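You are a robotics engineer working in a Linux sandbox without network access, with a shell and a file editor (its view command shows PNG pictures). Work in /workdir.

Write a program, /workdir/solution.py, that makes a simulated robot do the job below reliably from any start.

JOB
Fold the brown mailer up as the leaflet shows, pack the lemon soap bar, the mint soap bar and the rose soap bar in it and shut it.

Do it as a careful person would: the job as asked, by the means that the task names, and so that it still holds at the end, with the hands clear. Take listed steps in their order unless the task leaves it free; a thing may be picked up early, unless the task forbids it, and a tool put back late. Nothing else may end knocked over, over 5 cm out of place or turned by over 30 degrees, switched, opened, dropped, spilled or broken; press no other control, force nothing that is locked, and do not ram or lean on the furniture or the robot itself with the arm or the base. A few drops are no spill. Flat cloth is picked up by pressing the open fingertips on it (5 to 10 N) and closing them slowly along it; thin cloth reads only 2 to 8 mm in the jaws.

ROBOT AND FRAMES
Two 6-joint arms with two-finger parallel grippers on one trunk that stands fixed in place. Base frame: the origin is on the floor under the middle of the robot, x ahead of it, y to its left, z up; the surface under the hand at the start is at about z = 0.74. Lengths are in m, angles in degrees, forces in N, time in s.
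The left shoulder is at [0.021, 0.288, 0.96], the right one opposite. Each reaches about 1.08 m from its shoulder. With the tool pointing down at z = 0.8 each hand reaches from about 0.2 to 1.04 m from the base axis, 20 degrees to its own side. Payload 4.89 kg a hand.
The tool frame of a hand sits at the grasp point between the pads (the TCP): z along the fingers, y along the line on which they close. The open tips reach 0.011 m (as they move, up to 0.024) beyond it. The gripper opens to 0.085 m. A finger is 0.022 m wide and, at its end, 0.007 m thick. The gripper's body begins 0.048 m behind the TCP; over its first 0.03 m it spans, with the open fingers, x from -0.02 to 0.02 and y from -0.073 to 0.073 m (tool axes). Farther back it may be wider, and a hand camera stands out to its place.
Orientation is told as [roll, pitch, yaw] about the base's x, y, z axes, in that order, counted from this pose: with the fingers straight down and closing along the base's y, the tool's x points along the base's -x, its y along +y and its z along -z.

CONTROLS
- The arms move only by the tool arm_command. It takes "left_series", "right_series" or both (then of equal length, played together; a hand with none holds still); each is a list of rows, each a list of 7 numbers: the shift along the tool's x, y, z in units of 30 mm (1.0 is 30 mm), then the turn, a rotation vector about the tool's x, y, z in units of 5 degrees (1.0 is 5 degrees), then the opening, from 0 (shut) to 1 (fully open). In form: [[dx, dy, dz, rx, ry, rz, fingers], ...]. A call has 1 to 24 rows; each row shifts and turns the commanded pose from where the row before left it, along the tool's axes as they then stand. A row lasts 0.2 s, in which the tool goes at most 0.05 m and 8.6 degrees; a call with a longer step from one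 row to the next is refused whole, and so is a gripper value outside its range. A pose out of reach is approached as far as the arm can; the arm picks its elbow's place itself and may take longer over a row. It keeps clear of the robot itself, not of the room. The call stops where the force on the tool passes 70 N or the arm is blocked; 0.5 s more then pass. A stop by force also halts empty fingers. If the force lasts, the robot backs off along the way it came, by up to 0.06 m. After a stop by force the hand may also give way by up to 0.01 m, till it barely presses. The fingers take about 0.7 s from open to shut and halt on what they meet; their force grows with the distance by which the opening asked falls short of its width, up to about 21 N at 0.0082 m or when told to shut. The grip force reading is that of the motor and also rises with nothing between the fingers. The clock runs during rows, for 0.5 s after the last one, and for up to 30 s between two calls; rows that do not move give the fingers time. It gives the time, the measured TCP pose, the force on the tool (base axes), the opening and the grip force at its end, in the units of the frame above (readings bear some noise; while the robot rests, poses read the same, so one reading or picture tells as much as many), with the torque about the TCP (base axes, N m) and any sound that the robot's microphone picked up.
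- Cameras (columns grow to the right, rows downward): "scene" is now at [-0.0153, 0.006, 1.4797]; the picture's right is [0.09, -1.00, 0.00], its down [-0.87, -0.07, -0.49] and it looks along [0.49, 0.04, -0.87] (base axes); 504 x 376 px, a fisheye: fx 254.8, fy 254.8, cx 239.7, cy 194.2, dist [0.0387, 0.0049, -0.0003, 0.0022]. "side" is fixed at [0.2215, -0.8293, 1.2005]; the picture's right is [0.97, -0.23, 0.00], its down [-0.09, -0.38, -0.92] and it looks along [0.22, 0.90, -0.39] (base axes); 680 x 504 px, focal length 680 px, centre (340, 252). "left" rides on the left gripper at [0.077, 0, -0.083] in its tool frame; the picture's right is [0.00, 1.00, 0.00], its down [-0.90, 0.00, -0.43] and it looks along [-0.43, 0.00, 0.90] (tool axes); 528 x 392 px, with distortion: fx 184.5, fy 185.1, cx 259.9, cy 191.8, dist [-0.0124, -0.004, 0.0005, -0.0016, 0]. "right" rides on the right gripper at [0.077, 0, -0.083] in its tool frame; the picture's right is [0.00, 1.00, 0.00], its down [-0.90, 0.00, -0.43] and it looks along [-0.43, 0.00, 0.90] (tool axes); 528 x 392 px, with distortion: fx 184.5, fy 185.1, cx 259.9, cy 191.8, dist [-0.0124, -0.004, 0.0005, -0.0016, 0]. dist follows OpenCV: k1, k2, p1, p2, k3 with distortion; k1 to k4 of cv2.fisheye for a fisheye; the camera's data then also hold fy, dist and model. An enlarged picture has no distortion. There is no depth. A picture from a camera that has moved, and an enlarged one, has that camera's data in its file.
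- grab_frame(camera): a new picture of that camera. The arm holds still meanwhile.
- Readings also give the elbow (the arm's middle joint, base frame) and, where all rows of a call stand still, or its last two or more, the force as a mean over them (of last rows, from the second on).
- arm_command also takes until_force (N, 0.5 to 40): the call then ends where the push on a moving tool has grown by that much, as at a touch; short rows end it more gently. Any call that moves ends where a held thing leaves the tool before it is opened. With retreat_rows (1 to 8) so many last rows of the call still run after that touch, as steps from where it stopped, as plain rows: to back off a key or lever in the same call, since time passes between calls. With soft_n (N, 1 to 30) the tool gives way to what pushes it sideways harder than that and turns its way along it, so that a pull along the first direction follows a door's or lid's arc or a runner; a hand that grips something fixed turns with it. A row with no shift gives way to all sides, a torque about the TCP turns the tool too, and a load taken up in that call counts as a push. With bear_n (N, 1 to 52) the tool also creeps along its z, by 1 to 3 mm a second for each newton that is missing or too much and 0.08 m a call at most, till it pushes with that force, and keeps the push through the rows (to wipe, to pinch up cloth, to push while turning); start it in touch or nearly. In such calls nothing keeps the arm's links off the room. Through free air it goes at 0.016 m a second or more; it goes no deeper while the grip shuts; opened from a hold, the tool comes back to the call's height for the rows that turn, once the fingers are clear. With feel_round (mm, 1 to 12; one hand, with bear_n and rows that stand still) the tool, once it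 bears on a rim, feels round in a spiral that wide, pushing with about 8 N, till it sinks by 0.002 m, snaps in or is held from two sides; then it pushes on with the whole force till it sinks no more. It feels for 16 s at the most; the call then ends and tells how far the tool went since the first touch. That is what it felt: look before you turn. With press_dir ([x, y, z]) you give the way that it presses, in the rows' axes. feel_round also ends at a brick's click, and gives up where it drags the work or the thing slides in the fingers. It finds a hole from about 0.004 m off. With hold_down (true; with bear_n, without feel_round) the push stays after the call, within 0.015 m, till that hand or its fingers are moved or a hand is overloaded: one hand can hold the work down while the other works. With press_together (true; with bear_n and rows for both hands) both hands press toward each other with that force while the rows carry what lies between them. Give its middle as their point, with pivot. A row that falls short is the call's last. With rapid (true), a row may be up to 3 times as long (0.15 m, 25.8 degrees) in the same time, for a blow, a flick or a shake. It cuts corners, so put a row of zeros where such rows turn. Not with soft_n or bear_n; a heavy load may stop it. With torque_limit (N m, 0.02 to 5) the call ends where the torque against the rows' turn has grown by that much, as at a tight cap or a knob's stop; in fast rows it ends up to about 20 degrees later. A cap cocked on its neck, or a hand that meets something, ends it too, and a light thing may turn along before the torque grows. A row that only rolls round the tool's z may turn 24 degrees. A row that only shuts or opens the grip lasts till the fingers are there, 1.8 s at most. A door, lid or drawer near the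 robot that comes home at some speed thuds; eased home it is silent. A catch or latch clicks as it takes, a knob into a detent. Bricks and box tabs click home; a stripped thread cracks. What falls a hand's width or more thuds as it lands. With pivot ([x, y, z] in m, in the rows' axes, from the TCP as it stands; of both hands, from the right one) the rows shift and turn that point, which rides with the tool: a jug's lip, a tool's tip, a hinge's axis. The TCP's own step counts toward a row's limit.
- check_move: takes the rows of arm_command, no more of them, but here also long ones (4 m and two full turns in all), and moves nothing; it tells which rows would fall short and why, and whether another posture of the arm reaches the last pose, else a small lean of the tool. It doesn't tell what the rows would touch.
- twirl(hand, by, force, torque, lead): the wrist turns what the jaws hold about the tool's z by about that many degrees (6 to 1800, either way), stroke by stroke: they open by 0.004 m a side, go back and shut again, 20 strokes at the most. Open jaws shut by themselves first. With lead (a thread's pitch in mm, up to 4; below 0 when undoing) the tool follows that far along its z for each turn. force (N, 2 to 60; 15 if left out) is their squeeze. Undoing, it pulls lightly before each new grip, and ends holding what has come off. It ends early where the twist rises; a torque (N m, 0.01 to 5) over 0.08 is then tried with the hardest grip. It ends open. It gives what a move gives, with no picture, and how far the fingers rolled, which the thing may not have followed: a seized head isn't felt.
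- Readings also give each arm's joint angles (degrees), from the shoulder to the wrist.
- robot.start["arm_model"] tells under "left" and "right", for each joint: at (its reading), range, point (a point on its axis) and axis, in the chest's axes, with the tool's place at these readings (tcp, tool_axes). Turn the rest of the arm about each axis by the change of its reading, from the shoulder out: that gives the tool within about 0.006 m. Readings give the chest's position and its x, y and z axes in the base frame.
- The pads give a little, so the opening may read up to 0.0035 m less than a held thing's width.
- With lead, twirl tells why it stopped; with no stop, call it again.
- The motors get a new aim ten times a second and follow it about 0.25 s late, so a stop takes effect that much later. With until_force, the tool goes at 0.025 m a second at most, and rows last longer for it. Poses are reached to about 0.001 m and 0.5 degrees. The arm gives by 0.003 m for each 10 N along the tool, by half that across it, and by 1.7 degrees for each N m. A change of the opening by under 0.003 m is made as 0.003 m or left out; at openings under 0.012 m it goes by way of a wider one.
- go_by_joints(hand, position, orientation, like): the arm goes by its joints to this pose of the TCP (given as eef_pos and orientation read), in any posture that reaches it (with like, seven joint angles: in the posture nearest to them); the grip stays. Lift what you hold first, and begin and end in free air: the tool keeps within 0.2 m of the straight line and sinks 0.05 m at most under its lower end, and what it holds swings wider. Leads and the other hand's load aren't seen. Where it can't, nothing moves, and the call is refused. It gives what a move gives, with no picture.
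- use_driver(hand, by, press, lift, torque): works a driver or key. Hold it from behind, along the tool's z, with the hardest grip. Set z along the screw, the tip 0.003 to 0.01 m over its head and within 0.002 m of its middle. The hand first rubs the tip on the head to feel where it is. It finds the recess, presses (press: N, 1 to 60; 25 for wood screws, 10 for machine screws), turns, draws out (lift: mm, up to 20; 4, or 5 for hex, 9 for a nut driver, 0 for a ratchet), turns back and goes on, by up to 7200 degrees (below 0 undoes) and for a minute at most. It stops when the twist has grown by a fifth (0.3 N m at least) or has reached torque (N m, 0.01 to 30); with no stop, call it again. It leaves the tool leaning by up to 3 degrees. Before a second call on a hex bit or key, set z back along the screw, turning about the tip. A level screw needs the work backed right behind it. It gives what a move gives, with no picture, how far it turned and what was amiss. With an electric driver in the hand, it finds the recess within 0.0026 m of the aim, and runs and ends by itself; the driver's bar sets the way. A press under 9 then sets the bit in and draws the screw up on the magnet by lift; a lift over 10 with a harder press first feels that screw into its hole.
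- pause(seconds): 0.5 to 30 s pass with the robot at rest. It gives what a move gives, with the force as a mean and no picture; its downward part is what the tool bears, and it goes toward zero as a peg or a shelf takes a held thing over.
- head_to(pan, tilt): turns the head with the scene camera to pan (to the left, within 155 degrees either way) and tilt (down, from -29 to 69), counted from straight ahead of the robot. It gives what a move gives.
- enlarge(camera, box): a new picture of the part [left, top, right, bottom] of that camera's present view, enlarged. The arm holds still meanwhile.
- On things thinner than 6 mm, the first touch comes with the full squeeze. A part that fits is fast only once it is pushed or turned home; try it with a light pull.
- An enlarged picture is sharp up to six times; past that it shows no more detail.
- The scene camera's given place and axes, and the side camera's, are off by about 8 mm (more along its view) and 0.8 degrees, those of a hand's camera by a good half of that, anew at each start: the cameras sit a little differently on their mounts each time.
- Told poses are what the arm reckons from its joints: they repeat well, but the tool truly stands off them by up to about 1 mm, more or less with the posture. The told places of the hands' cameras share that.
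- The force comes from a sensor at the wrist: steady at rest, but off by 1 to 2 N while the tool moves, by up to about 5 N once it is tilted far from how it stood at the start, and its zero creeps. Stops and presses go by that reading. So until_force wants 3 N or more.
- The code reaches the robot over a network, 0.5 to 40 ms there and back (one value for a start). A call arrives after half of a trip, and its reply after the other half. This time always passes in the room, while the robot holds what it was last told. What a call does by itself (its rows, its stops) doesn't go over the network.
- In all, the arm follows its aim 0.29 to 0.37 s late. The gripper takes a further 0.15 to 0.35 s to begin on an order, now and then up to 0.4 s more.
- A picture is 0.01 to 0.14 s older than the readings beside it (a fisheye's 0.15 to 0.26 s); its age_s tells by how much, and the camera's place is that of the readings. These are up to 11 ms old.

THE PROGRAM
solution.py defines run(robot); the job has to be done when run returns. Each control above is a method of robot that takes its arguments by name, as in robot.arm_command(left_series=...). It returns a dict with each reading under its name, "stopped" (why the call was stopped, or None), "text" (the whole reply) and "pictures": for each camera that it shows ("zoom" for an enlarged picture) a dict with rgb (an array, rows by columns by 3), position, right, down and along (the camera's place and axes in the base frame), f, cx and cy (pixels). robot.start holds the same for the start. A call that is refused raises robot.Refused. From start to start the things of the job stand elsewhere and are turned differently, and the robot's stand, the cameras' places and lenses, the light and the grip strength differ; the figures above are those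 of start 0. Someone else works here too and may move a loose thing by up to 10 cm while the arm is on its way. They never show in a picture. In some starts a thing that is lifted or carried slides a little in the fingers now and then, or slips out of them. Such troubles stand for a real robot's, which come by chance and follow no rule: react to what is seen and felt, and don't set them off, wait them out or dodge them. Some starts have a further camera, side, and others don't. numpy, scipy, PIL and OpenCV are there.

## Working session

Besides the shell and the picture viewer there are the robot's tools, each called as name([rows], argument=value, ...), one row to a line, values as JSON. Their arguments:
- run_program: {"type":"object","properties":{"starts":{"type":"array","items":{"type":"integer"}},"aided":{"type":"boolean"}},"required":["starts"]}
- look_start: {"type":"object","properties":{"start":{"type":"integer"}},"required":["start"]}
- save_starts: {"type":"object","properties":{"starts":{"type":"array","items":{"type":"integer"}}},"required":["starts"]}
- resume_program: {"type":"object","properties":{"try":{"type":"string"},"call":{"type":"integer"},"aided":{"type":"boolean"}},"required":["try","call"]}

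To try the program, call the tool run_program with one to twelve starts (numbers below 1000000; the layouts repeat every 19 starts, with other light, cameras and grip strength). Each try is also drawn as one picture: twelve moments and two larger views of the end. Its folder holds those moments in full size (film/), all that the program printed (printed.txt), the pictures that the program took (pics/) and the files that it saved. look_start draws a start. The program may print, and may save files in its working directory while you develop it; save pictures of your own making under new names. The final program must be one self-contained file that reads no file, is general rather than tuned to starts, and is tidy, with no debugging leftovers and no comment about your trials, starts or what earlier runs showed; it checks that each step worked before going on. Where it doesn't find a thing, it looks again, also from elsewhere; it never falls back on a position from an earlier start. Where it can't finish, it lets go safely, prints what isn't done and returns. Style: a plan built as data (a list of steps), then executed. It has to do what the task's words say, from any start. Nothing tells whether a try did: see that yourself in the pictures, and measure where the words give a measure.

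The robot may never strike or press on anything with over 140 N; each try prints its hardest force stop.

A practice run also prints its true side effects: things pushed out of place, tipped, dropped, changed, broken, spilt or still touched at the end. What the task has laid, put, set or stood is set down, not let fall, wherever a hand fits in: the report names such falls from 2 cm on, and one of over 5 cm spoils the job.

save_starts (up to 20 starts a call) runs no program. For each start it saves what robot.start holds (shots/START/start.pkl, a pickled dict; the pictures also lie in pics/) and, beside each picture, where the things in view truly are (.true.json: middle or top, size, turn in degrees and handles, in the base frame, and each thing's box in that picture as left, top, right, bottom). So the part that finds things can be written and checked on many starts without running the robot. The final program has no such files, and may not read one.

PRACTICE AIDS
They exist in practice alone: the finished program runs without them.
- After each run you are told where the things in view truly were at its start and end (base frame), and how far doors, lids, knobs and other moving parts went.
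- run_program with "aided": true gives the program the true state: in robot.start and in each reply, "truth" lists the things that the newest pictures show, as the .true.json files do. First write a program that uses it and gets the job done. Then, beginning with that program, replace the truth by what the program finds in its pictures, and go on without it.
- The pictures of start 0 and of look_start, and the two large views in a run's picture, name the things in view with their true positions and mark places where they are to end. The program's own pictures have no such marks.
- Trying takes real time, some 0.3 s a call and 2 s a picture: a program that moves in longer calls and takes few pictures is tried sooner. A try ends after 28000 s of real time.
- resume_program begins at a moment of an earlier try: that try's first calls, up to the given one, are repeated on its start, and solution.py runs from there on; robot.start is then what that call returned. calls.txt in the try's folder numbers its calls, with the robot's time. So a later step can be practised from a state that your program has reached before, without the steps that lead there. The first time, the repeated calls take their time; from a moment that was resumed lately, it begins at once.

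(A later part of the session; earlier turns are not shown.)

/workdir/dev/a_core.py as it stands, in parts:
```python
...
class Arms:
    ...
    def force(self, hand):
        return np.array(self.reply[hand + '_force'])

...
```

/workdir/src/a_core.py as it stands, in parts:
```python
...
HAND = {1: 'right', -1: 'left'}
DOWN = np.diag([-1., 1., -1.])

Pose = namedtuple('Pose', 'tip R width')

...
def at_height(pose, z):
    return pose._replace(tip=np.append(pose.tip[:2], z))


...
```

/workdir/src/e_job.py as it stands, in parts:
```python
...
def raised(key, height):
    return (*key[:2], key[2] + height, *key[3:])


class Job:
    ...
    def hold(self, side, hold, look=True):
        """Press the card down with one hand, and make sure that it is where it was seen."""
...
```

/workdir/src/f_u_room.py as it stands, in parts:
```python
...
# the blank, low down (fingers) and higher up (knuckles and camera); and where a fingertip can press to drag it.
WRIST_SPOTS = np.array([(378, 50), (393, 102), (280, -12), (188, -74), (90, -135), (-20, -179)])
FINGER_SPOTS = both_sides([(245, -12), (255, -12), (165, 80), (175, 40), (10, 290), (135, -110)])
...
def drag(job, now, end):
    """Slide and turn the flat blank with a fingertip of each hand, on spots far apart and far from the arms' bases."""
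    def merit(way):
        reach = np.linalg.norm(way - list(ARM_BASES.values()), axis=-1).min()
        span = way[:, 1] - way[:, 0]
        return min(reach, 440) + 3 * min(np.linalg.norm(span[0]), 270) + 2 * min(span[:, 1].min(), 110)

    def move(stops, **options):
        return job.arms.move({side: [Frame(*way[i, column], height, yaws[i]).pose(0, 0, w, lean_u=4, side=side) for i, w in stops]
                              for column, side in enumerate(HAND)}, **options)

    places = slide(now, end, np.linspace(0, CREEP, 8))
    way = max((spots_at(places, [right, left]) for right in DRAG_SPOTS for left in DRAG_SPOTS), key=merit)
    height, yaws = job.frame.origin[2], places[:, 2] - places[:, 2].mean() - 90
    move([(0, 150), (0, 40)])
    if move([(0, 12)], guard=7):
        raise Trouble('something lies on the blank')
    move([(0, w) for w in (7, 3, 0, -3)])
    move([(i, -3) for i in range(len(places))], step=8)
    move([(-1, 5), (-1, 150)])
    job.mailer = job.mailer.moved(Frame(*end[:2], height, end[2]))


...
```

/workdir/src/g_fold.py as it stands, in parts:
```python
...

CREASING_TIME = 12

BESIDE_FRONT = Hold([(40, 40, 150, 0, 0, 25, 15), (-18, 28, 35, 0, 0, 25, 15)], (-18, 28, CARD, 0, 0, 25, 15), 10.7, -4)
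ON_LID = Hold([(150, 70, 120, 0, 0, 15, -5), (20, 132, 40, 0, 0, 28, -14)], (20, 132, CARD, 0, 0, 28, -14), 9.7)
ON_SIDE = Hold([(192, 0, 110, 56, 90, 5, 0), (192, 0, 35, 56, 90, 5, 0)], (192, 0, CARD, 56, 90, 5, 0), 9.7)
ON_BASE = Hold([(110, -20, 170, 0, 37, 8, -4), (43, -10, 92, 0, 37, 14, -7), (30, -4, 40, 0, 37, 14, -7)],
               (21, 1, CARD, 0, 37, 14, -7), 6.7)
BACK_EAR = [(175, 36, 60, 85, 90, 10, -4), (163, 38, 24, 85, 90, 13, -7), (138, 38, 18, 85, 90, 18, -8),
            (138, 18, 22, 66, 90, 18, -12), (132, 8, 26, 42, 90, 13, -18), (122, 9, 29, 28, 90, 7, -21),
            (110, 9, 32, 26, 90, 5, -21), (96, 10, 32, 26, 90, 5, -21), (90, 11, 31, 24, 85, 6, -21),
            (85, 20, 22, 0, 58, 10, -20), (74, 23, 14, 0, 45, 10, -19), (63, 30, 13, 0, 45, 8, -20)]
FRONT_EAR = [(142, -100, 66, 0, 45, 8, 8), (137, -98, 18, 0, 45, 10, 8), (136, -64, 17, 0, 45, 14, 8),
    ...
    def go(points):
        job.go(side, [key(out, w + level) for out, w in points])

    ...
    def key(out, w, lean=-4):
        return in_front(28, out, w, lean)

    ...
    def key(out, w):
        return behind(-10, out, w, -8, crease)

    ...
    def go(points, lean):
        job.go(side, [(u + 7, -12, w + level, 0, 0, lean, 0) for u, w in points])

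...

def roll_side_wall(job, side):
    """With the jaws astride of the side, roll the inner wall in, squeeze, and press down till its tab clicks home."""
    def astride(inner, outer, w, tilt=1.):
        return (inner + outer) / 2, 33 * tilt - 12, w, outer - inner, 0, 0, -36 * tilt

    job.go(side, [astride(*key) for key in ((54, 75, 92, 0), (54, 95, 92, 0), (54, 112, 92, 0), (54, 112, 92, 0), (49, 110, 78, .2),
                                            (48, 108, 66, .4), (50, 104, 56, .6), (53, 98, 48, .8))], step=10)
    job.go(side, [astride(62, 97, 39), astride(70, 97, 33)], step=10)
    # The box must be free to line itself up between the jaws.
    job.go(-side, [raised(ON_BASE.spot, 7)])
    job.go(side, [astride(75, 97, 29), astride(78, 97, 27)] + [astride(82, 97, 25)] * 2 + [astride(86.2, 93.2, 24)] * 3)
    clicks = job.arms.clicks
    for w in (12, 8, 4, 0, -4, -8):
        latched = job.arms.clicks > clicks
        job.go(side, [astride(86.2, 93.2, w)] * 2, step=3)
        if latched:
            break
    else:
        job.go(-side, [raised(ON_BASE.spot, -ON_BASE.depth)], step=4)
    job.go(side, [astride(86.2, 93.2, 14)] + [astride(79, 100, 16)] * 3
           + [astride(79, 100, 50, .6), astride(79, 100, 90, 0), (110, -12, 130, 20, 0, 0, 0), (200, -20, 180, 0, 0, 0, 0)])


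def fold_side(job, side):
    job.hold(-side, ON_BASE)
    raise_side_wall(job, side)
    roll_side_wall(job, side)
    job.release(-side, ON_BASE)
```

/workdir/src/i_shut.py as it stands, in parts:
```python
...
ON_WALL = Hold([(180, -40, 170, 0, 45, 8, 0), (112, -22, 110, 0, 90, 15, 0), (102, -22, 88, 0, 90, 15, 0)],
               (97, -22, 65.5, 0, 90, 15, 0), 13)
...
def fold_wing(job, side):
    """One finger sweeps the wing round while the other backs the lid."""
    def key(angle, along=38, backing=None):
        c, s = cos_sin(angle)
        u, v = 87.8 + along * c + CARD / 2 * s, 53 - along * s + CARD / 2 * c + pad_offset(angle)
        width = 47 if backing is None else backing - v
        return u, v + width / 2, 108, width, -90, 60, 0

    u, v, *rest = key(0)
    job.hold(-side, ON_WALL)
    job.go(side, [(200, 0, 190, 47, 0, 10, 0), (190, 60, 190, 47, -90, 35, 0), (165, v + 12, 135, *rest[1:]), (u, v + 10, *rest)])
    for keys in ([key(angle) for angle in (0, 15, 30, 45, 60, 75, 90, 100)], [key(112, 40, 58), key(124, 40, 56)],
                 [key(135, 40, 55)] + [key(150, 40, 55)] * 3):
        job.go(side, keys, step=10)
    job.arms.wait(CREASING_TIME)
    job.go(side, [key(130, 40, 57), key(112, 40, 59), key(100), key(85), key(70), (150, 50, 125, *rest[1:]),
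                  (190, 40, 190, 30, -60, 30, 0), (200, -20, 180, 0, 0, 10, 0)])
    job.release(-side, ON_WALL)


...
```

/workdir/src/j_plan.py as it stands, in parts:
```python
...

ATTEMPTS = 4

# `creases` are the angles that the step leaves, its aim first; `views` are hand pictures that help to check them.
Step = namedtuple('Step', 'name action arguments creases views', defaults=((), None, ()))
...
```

```bash
cd /workdir && python3 - <<'EOF'
import re
def sub(path, old, new):
    s = open(path).read(); assert s.count(old) == 1, (path, old, s.count(old)); open(path, 'w').write(s.replace(old, new))
sub('src/g_fold.py', '''            (138, 18, 22, 66, 90, 18, -12), (132, 8, 26, 42, 90, 13, -18), (122, 9, 29, 28, 90, 7, -21),
            (110, 9, 32, 26, 90, 5, -21), (96, 10, 32, 26, 90, 5, -21), (90, 11, 31, 24, 85, 6, -21),
            (85, 20, 22, 0, 58, 10, -20),''', '''            (139, 22, 25, 46, 90, 19, -9), (136, 9, 32, 32, 90, 15, -14), (127, 6, 36, 20, 90, 10, -21),
            (112, 9, 38, 14, 90, 7, -21), (97, 12, 37, 14, 90, 7, -20), (92, 15, 32, 14, 85, 9, -20),
            (85, 20, 23, 0, 58, 10, -20),''')
s = open('src/g_fold.py').read()
a = s.index('def roll_side_wall'); b = s.index('def fold_side(')
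s = s[:a] + '''def astride(inner, outer, w, tilt=1.):
    """The key that has one pad at u = inner and the other at u = outer."""
    return (inner + outer) / 2, 33 * tilt - 12, w, outer - inner, 0, 0, -36 * tilt


def press_tab_home(job, side):
    """Squeeze the inner wall against the outer one and press both down; returns whether the tab clicks."""
    clicks = job.arms.clicks
    job.go(side, [astride(75, 97, 29), astride(78, 97, 27)] + [astride(82, 97, 25)] * 2 + [astride(*DOUBLE_WALL, 24)] * 3)
    for w in range(12, -13, -4):
        enough = HOME_PRESS if job.arms.clicks > clicks else HARDEST_PRESS
        job.go(side, [astride(*DOUBLE_WALL, w)] * 2, step=3)
        if job.force(side)[2] > enough:
            break
    job.go(side, [astride(*DOUBLE_WALL, 14)])
    return job.arms.clicks > clicks


def roll_side_wall(job, side):
    """With the jaws astride of the side, roll the inner wall in and lock it."""
    job.go(side, [astride(*key) for key in ((54, 75, 92, 0), (54, 95, 92, 0), (54, 112, 92, 0), (54, 112, 92, 0), (49, 110, 78, .2),
                                            (48, 108, 66, .4), (50, 104, 56, .6), (53, 98, 48, .8))], step=10)
    job.go(side, [astride(62, 97, 39), astride(70, 97, 33)], step=10)
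    # The box must be free to line itself up between the jaws.
    job.go(-side, [raised(ON_BASE.spot, 7)])
    for _ in range(ATTEMPTS):
        if press_tab_home(job, side):
            break
        job.go(side, [astride(79, 97, 16)] * 3 + [astride(72, 97, 31)] * 2, step=10)
    else:
        job.go(-side, [raised(ON_BASE.spot, -ON_BASE.depth)], step=4)
    job.go(side, [astride(79, 100, 16)] * 3
           + [astride(79, 100, 50, .6), astride(79, 100, 90, 0), (110, -12, 130, 20, 0, 0, 0), (200, -20, 180, 0, 0, 0, 0)])


''' + s[b:]
s = s.replace('CREASING_TIME = 12\n', 'CREASING_TIME = 12\nHOME_PRESS, HARDEST_PRESS = 28, 53\nDOUBLE_WALL = 86.2, 93.2\n')
open('src/g_fold.py', 'w').write(s)
sub('src/j_plan.py', 'ATTEMPTS = 4\n\n', '')
sub('src/a_core.py', "DOWN = np.diag([-1., 1., -1.])\n", "DOWN = np.diag([-1., 1., -1.])\nATTEMPTS = 4\n")

sub('src/i_shut.py', '''    u, v, *rest = key(0)
    job.hold(-side, ON_WALL)
    job.go(side, [(200, 0, 190, 47, 0, 10, 0), (190, 60, 190, 47, -90, 35, 0), (165, v + 12, 135, *rest[1:]), (u, v + 10, *rest)])
''', '''    u, v, *rest = key(0)
    job.hold(-side, ON_WALL)
    job.go(side, [(200, 0, 190, 47, 0, 10, 0), (190, 60, 190, 47, -90, 30, 0), (160, v + 12, 135, 47, -90, 44, 0), (u, v + 10, *rest)])
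''')
sub('src/i_shut.py', '''key(85), key(70), (150, 50, 125, *rest[1:]),
                  (190, 40, 190, 30, -60, 30, 0),''', '''key(85), key(70), (150, 50, 125, 47, -90, 44, 0),
                  (190, 40, 190, 30, -60, 25, 0),''')
sub('src/f_u_room.py', '[(378, 50), (393, 102), (280, -12), (188, -74),', '[(335, 48), (353, 100), (280, -12), (202, -55), (170, -89),')
sub('src/f_u_room.py', '''    move([(0, w) for w in (7, 3, 0, -3)])
    move([(i, -3) for i in range(len(places))], step=8)
    move([(-1, 5), (-1, 150)])
''', '''    move([(0, w) for w in (7, 3, 0, -1)])
    move([(i, -1) for i in range(len(places))], step=5, guard=20)
    job.arms.move({side: [at_height(pose, height + w) for w in (5, 150)] for side, pose in job.arms.aim.items()})
''')
EOF
cat > dev/x5.py <<'EOF'
_press = press_tab_home; _count = [0]
def press_tab_home(job, side):
    global HARDEST_PRESS
    _count[0] += 1; HARDEST_PRESS = 17 if _count[0] % 2 else 53
    return _press(job, side)
EOF
python3 dev/t3.py $(seq 0 18) | tail -30 | cut -c1-200; dev/build last=12 extra=dev/x5.py
```

```text
 0 e190 [353. -44. -95.] 12977 -> [370. -50. -85.] (c0 r456 dy214) 117 R[354. 394. 334. 318.] 2s | l:w86 t263 m:w36 t8 r:w36 t0 0s
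 1 e194 [ 311.  -13. -103.] 257120 [mint [ 24. -24.] (42.0, -10) t17] -> [360.  20. -90.] (c0 r412 dy150) 53 R[354. 403. 312. 315.] 3s | l:w260 t1121 r:w86 t9 m:w36 t2 1s
 2 e194 [354.  -3. -71.] 103387 -> [340. -10. -90.] (c0 r414 dy150) 95 R[336. 384. 298. 306.] 2s |
      pack at [-232.  194.] yaw -20 w86: t2888 own 0 gap 20 pose 26 ball 4
     l:w86 t75(68.0, 0) m:w86 t102 r:w36 t9 1s
 3 e274 [ 451. -130.  -89.] 1534 -> [ 450. -110.  -90.] (c0 r514 dy297) 0 R[439. 492. 379. 352.] 2s | l:w36 t0 m:w36 t0 r:w36 t141 0s
 4 e246 [363.  50. -74.] 113665 -> [390.  70. -85.] (c0 r454 dy170) 292 R[349. 399. 302. 300.] 2s | l:w36 t414 m:w36 t0 r:w36 t319 0s
 5 e198 [362.  20. -64.] 333210 -> [340.  -0. -90.] (c0 r424 dy150) 230 R[339. 386. 302. 313.] 2s | l:w36 t29 m:w36 t0 r:w36 t29 0s
 6 e198 [309. -52. -78.] 66424 -> [340. -30. -85.] (c0 r415 dy190) 192 R[319. 360. 298. 305.] 2s | l:w36 t29 m:w36 t648 r:w36 t13 0s
 7 e242 [367. -56. -86.] 3031 -> [390. -50. -85.] (c0 r461 dy214) 0 R[373. 414. 351. 336.] 2s | l:w36 t0 m:w36 t0 r:w36 t0 0s
 8 e334 [ 479.   46. -100.] 133 R[429. 468. 408. 431.] 1s | l:w36 t0 m:w86 t178 r:w260 t0 1s
 9 e286 [ 486.    8. -115.] 19 R[345. 374. 347. 396.] 1s | l:w36 t0 m:w36 t190 r:w86 t335 0s
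10 e290 [423. 160. -78.] 28067 -> [430. 150. -90.] (c0 r527 dy150) 670 R[423. 477. 358. 322.] 2s | l:w36 t147 m:w36 t0 r:w36 t0 0s
11 e242 [ 441.  -25. -116.] 1243 -> [ 420.  -30. -100.] (c0 r471 dy325) 0 R[353. 398. 321. 337.] 2s | l:w36 t111 m:w36 t0 r:w36 t0 0s
12 e238 [383. -44. -75.] 0 R[308. 340. 308. 357.] 1s | l:w36 t1 m:w36 t0 r:w36 t0 0s
13 e198 [410.  16.  27.] 5546 -> [409. -30.  -4.] (c0 r421 dy154) 18336 -> [393.  20. -34.] (c0 r464 dy244) 794889 -> [360.  22. -65.] (c0 r467 dy236) 347315 [rose [108.   0.] (42.0, -10) t18] -> [340
14 e242 [379.  20. -67.] 132968 -> [390.  60. -85.] (c0 r450 dy170) 88 R[349. 399. 305. 305.] 2s | l:w36 t1055 m:w36 t0 r:w36 t2 0s
15 e190 [302.  54. -85.] 273270 [rose [ 12. -48.] (42.0, -10) t0] -> [340.  30. -95.] (c0 r453 dy127) 264 R[319. 360. 298. 305.] 3s | l:w86 t6
      pack at [173. 154.] yaw -9 w36: t5174 own 5166 gap -14 pose 11 ball 12
     m:w36 t0(68.0, 0) r:w36 t5 1s
16 e242 [382.  53. -71.] 84430 -> [410.  50. -80.] (c0 r474 dy189) 0 R[341. 387. 305. 317.] 2s | l:w86 t62 m:w36 t0 r:w36 t0 0s
17 e334 [537.  42. -98.] 277 -> [ 520.   40. -100.] (c0 r503 dy384) 0 R[465. 506. 441. 459.] 2s | l:w36 t0 m:w36 t0 r:w36 t0 0s
18 e194 [ 337.  144. -113.] 148523 [mint [ 48. -48.] (42.0, -10) t0] [rose [ 84. -48.] (42.0, -10) t0] -> [ 350.   50. -100.] (c0 r439 dy145) 203 R[309. 344. 302. 315.] 4s | l:w36 t0 m:w86 t5 r:w36 t1
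```

run_program(starts=[58,70,43,53], aided=true)

```text
start 58: the program ran to its end; ended at 558 s after 265 calls; force stops 0; side effects: none; picture: runs/069_start58/film.png
truly, at the start (base frame, m): brown mailer middle [0.311, -0.013, 0.741], turned -103.0 degrees; lemon soap bar middle [0.591, 0.251, 0.748], turned 127.0 degrees; brown mailer inside top [0.315, -0.014, 0.743], turned -103.0 degrees; mint soap bar middle [0.36, -0.231, 0.748], turned 160.0 degrees; rose soap bar middle [0.688, -0.286, 0.748], turned -93.0 degrees; blue button middle [0.52, 0.28, 0.747], turned -90.0 degrees; red ringed valve middle [0.45, 0.28, 0.774], turned -90.0 degrees; red button middle [0.52, 0.338, 0.747], turned -90.0 degrees; blue ringed valve middle [0.45, 0.338, 0.774], turned -90.0 degrees; brown mailer left lid wing middle [0.495, 0.054, 0.741], turned to 0.0 degrees (shut 90.0, open 0.0); filter housing middle [0.565, -0.453, 0.789], turned -90.0 degrees; brown mailer left back ear middle [0.416, 0.079, 0.741], turned to 0.0 degrees (shut 90.0, open 0.0); spout ring middle [0.367, 0.305, 0.746], turned -90.0 degrees; brown mailer left inner wall middle [0.354, 0.176, 0.741], turned to -0.0 degrees (shut 90.0, open 0.0); soap parcel leaflet middle [0.773, 0.0, 0.873], turned -88.0 degrees; brown mailer left wall top middle [0.346, 0.143, 0.741], turned to -0.0 degrees (shut 90.0, open 0.0)
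truly, at the end (base frame, m): brown mailer middle [0.369, 0.046, 0.741], turned -105.0 degrees; lemon soap bar middle [0.591, 0.251, 0.748], turned 127.0 degrees; brown mailer inside top [0.373, 0.045, 0.743], turned -105.0 degrees; mint soap bar middle [0.36, -0.231, 0.748], turned 160.0 degrees; rose soap bar middle [0.688, -0.286, 0.748], turned -93.0 degrees; blue ringed valve middle [0.45, 0.338, 0.774], turned -90.0 degrees; red ringed valve middle [0.45, 0.28, 0.774], turned -90.0 degrees; brown mailer left lid wing middle [0.447, 0.133, 0.854], turned to 0.5 degrees (shut 90.0, open 0.0); filter housing middle [0.385, -0.453, 0.789], turned -90.0 degrees; filter housing middle [0.475, -0.453, 0.789], turned -90.0 degrees; spout ring middle [0.367, 0.305, 0.746], turned -90.0 degrees; valve collar middle [0.355, 0.385, 0.754], turned -90.0 degrees; red button middle [0.52, 0.338, 0.747], turned -90.0 degrees; blue button middle [0.52, 0.28, 0.747], turned -90.0 degrees; brown mailer left wall top middle [0.393, 0.133, 0.805], turned to 90.3 degrees (shut 90.0, open 0.0); filter housing middle [0.565, -0.453, 0.789], turned -90.0 degrees
truly, parts that move: brown mailer left lid wing turns from 90 (shut) to 0 (open) degrees: 0 at the start, 0 to 0.7 on the way, 0.5 at the end; brown mailer left back ear turns from 90 (shut) to 0 (open) degrees: 0 at the start, -25.7 to 160.3 on the way, 89.4 at the end; brown mailer left inner wall turns from 90 (shut) to 0 (open) degrees: -0 at the start, -0 to 140 on the way, 89.1 at the end; brown mailer left wall top turns from 90 (shut) to 0 (open) degrees: -0 at the start, -0.5 to 91.7 on the way, 90.3 at the end; brown mailer back wall turns from 90 (shut) to 0 (open) degrees: -0 at the start, -0 to 147 on the way,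 89.4 at the end; brown mailer lid turns from 90 (shut) to 0 (open) degrees: -0 at the start, -0 to 7.1 on the way, 0.4 at the end; brown mailer left outer wall turns from 90 (shut) to 0 (open) degrees: -0 at the start, -0 to 90.5 on the way, 89.6 at the end; brown mailer front wall turns from 90 (shut) to 0 (open) degrees: 0 at the start, 0 to 151.2 on the way, 90.7 at the end

start 70: the program ran to its end; ended at 742 s after 355 calls; force stops 0; side effects: none; picture: runs/069_start70/film.png
truly, at the start (base frame, m): brown mailer middle [0.41, 0.016, 0.741], turned 26.0 degrees; lemon soap bar middle [0.557, 0.284, 0.748], turned 141.0 degrees; brown mailer inside top [0.408, 0.019, 0.743], turned 26.0 degrees; mint soap bar middle [0.576, -0.167, 0.748], turned 154.0 degrees; rose soap bar middle [0.377, -0.224, 0.748], turned -70.0 degrees; filter housing middle [0.565, -0.353, 0.789], turned -90.0 degrees; brown mailer right back ear middle [0.474, 0.139, 0.741], turned to 0.0 degrees (shut 90.0, open 0.0); brown mailer right lid wing middle [0.431, 0.21, 0.741], turned to 0.0 degrees (shut 90.0, open 0.0); filter housing middle [0.475, -0.353, 0.789], turned -90.0 degrees; silt cartridge middle [0.56, -0.435, 0.783], turned -90.0 degrees; soap parcel leaflet middle [0.738, 0.106, 0.873], turned -85.0 degrees; brown mailer right inner wall middle [0.583, 0.102, 0.741], turned to -0.0 degrees (shut 90.0, open 0.0); brown mailer right wall top middle [0.553, 0.087, 0.741], turned to -0.0 degrees (shut 90.0, open 0.0); brown mailer right outer wall middle [0.522, 0.071, 0.741], turned to -0.0 degrees (shut 90.0, open 0.0); red ringed valve middle [0.45, 0.38, 0.774], turned -90.0 degrees; blue button middle [0.52, 0.38, 0.747], turned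 -90.0 degrees
truly, at the end (base frame, m): brown mailer middle [0.345, 0.032, 0.741], turned -93.0 degrees; lemon soap bar middle [0.557, 0.285, 0.748], turned 141.0 degrees; brown mailer inside top [0.349, 0.032, 0.743], turned -93.0 degrees; mint soap bar middle [0.51, -0.224, 0.748], turned 163.0 degrees; rose soap bar middle [0.377, -0.224, 0.748], turned -70.0 degrees; filter housing middle [0.385, -0.353, 0.789], turned -90.0 degrees; filter housing middle [0.475, -0.353, 0.789], turned -90.0 degrees; brown mailer left lid wing middle [0.403, 0.134, 0.854], turned to 0.3 degrees (shut 90.0, open 0.0); red ringed valve middle [0.45, 0.38, 0.774], turned -90.0 degrees; carbon cartridge middle [0.4, -0.435, 0.783], turned -90.0 degrees; mineral cartridge middle [0.48, -0.435, 0.783], turned -90.0 degrees; filter housing middle [0.565, -0.353, 0.789], turned -90.0 degrees; blue ringed valve middle [0.45, 0.438, 0.774], turned -90.0 degrees; spout ring middle [0.367, 0.405, 0.746], turned -90.0 degrees; blue button middle [0.52, 0.38, 0.747], turned -90.0 degrees; silt cartridge middle [0.56, -0.435, 0.783], turned -90.0 degrees
truly, parts that move: brown mailer right back ear turns from 90 (shut) to 0 (open) degrees: 0 at the start, -24.9 to 154.3 on the way, 89.4 at the end; brown mailer right lid wing turns from 90 (shut) to 0 (open) degrees: 0 at the start, -0.1 to 0.4 on the way, 0.3 at the end; brown mailer right inner wall turns from 90 (shut) to 0 (open) degrees: -0 at the start, -0 to 139.7 on the way, 88.9 at the end; brown mailer right wall top turns from 90 (shut) to 0 (open) degrees: -0 at the start, -0.5 to 91.9 on the way, 90.4 at the end; brown mailer right outer wall turns from 90 (shut) to 0 (open) degrees: -0 at the start, -0.1 to 90.4 on the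 way, 89.6 at the end; brown mailer back wall turns from 90 (shut) to 0 (open) degrees: -0 at the start, -0.1 to 146.8 on the way, 89.3 at the end; brown mailer left back ear turns from 90 (shut) to 0 (open) degrees: 0 at the start, -24.9 to 160.6 on the way, 89.4 at the end; brown mailer lid turns from 90 (shut) to 0 (open) degrees: -0 at the start, -0 to 6.5 on the way, 0.3 at the end
Trouble while trying to make room round the blank: stopped in row 3 (right hand): the held thing left the tool

start 43: the program ran to its end; ended at 533 s after 250 calls; force stops 0; side effects: none; picture: runs/069_start43/film.png
truly, at the start (base frame, m): brown mailer middle [0.362, 0.02, 0.741], turned -64.0 degrees; lemon soap bar middle [0.55, 0.266, 0.748], turned 154.0 degrees; brown mailer inside top [0.365, 0.022, 0.743], turned -64.0 degrees; mint soap bar middle [0.448, -0.294, 0.748], turned 42.0 degrees; rose soap bar middle [0.656, -0.163, 0.748], turned 132.0 degrees; brown mailer left lid wing middle [0.464, 0.186, 0.741], turned to 0.0 degrees (shut 90.0, open 0.0); brown mailer tuck flap middle [0.58, 0.125, 0.741], turned to -0.0 degrees (shut 90.0, open 0.0); brown mailer lid middle [0.51, 0.091, 0.741], turned to -0.0 degrees (shut 90.0, open 0.0); red ringed valve middle [0.45, 0.33, 0.774], turned -90.0 degrees; blue button middle [0.52, 0.33, 0.747], turned -90.0 degrees; filter housing middle [0.565, -0.403, 0.789], turned -90.0 degrees; brown mailer left back ear middle [0.387, 0.157, 0.741], turned to 0.0 degrees (shut 90.0, open 0.0); soap parcel leaflet middle [0.756, 0.124, 0.873], turned -95.0 degrees; brown mailer back wall middle [0.437, 0.056, 0.741], turned to -0.0 degrees (shut 90.0, open 0.0); blue ringed valve middle [0.45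, 0.388, 0.774], turned -90.0 degrees; red button middle [0.52, 0.388, 0.747], turned -90.0 degrees
truly, at the end (base frame, m): brown mailer middle [0.345, 0.004, 0.741], turned -89.0 degrees; lemon soap bar middle [0.55, 0.266, 0.748], turned 154.0 degrees; brown mailer inside top [0.349, 0.004, 0.743], turned -89.0 degrees; mint soap bar middle [0.448, -0.294, 0.748], turned 42.0 degrees; rose soap bar middle [0.656, -0.163, 0.748], turned 132.0 degrees; filter housing middle [0.385, -0.403, 0.789], turned -90.0 degrees; filter housing middle [0.475, -0.403, 0.789], turned -90.0 degrees; red ringed valve middle [0.45, 0.33, 0.774], turned -90.0 degrees; blue ringed valve middle [0.45, 0.388, 0.774], turned -90.0 degrees; spout ring middle [0.367, 0.355, 0.746], turned -90.0 degrees; brown mailer left lid wing middle [0.396, 0.11, 0.854], turned to 0.3 degrees (shut 90.0, open 0.0); filter housing middle [0.565, -0.403, 0.789], turned -90.0 degrees; blue button middle [0.52, 0.33, 0.747], turned -90.0 degrees; brown mailer right lid wing middle [0.398, -0.101, 0.854], turned to 0.3 degrees (shut 90.0, open 0.0); carbon cartridge middle [0.4, -0.485, 0.783], turned -90.0 degrees; valve collar middle [0.355, 0.435, 0.754], turned -90.0 degrees
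truly, parts that move: brown mailer left lid wing turns from 90 (shut) to 0 (open) degrees: 0 at the start, 0 to 0.4 on the way, 0.3 at the end; brown mailer tuck flap turns from 90 (shut) to 0 (open) degrees: -0 at the start, -50.2 to 90.1 on the way, -1 at the end; brown mailer lid turns from 90 (shut) to 0 (open) degrees: -0 at the start, -0 to 6.5 on the way, 0.5 at the end; brown mailer left back ear turns from 90 (shut) to 0 (open) degrees: 0 at the start, -27.8 to 156.9 on the way, 89.4 at the end; brown mailer back wall turns from 90 (shut) to 0 (open) degrees: -0 at the start, -0 to 147.8 on the way, 89.3 at the end; brown mailer right back ear turns from 90 (shut) to 0 (open) degrees: 0 at the start, -27.8 to 156.4 on the way, 89.4 at the end; brown mailer right outer wall turns from 90 (shut) to 0 (open) degrees: -0 at the start, -0.1 to 90.5 on the way, 89.6 at the end; brown mailer right lid wing turns from 90 (shut) to 0 (open) degrees: 0 at the start, -0.1 to 0.4 on the way, 0.3 at the end

start 53: the program ran to its end; ended at 642 s after 313 calls; force stops 0; side effects: none; picture: runs/069_start53/film.png
truly, at the start (base frame, m): brown mailer middle [0.302, 0.054, 0.741], turned -85.0 degrees; lemon soap bar middle [0.514, 0.285, 0.748], turned -178.0 degrees; brown mailer inside top [0.306, 0.054, 0.743], turned -85.0 degrees; mint soap bar middle [0.478, -0.156, 0.748], turned 76.0 degrees; rose soap bar middle [0.574, -0.08, 0.748], turned -113.0 degrees; filter housing middle [0.565, -0.353, 0.789], turned -90.0 degrees; filter housing middle [0.475, -0.353, 0.789], turned -90.0 degrees; silt cartridge middle [0.56, -0.435, 0.783], turned -90.0 degrees; red ringed valve middle [0.45, 0.38, 0.774], turned -90.0 degrees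; blue button middle [0.52, 0.38, 0.747], turned -90.0 degrees; mineral cartridge middle [0.48, -0.435, 0.783], turned -90.0 degrees; brown mailer left lid wing middle [0.457, 0.172, 0.741], turned to 0.0 degrees (shut 90.0, open 0.0); filter housing middle [0.385, -0.353, 0.789], turned -90.0 degrees; blue ringed valve middle [0.45, 0.438, 0.774], turned -90.0 degrees; red button middle [0.52, 0.438, 0.747], turned -90.0 degrees; brown mailer left back ear middle [0.374, 0.172, 0.741], turned to 0.0 degrees (shut 90.0, open 0.0)
truly, at the end (base frame, m): brown mailer middle [0.341, 0.013, 0.741], turned -90.0 degrees; lemon soap bar middle [0.514, 0.285, 0.748], turned -178.0 degrees; brown mailer inside top [0.345, 0.013, 0.743], turned -90.0 degrees; mint soap bar middle [0.472, -0.162, 0.748], turned 67.0 degrees; rose soap bar middle [0.577, -0.159, 0.748], turned -120.0 degrees; filter housing middle [0.385, -0.353, 0.789], turned -90.0 degrees; filter housing middle [0.475, -0.353, 0.789], turned -90.0 degrees; red ringed valve middle [0.45, 0.38, 0.774], turned -90.0 degrees; carbon cartridge middle [0.4, -0.435, 0.783], turned -90.0 degrees; mineral cartridge middle [0.48, -0.435, 0.783], turned -90.0 degrees; filter housing middle [0.565, -0.353, 0.789], turned -90.0 degrees; brown mailer left lid wing middle [0.393, 0.118, 0.854], turned to 0.3 degrees (shut 90.0, open 0.0); blue ringed valve middle [0.45, 0.438, 0.774], turned -90.0 degrees; spout ring middle [0.367, 0.405, 0.746], turned -90.0 degrees; blue button middle [0.52, 0.38, 0.747], turned -90.0 degrees; brown mailer right lid wing middle [0.393, -0.092, 0.854], turned to 0.3 degrees (shut 90.0, open 0.0)
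truly, parts that move: brown mailer left lid wing turns from 90 (shut) to 0 (open) degrees: 0 at the start, -0.1 to 0.4 on the way, 0.3 at the end; brown mailer left back ear turns from 90 (shut) to 0 (open) degrees: 0 at the start, -26.8 to 158 on the way, 89.5 at the end; brown mailer back wall turns from 90 (shut) to 0 (open) degrees: -0 at the start, -0 to 147.4 on the way, 89.4 at the end; brown mailer lid turns from 90 (shut) to 0 (open) degrees: -0 at the start, -0 to 6.4 on the way, 0.3 at the end; brown mailer left outer wall turns from 90 (shut) to 0 (open) degrees: -0 at the start, -0 to 90.5 on the way, 89.6 at the end; brown mailer right back ear turns from 90 (shut) to 0 (open) degrees: 0 at the start, -26.8 to 160.6 on the way, 89.4 at the end; brown mailer front wall turns from 90 (shut) to 0 (open) degrees: 0 at the start, 0 to 152.1 on the way, 91 at the end; brown mailer right outer wall turns from 90 (shut) to 0 (open) degrees: -0 at the start, -0.1 to 90.5 on the way, 89.6 at the end
Trouble while trying to make room round the blank: the fingers do not get round the rose bar
Trouble while trying to make room round the blank: the fingers do not get round the rose bar
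```

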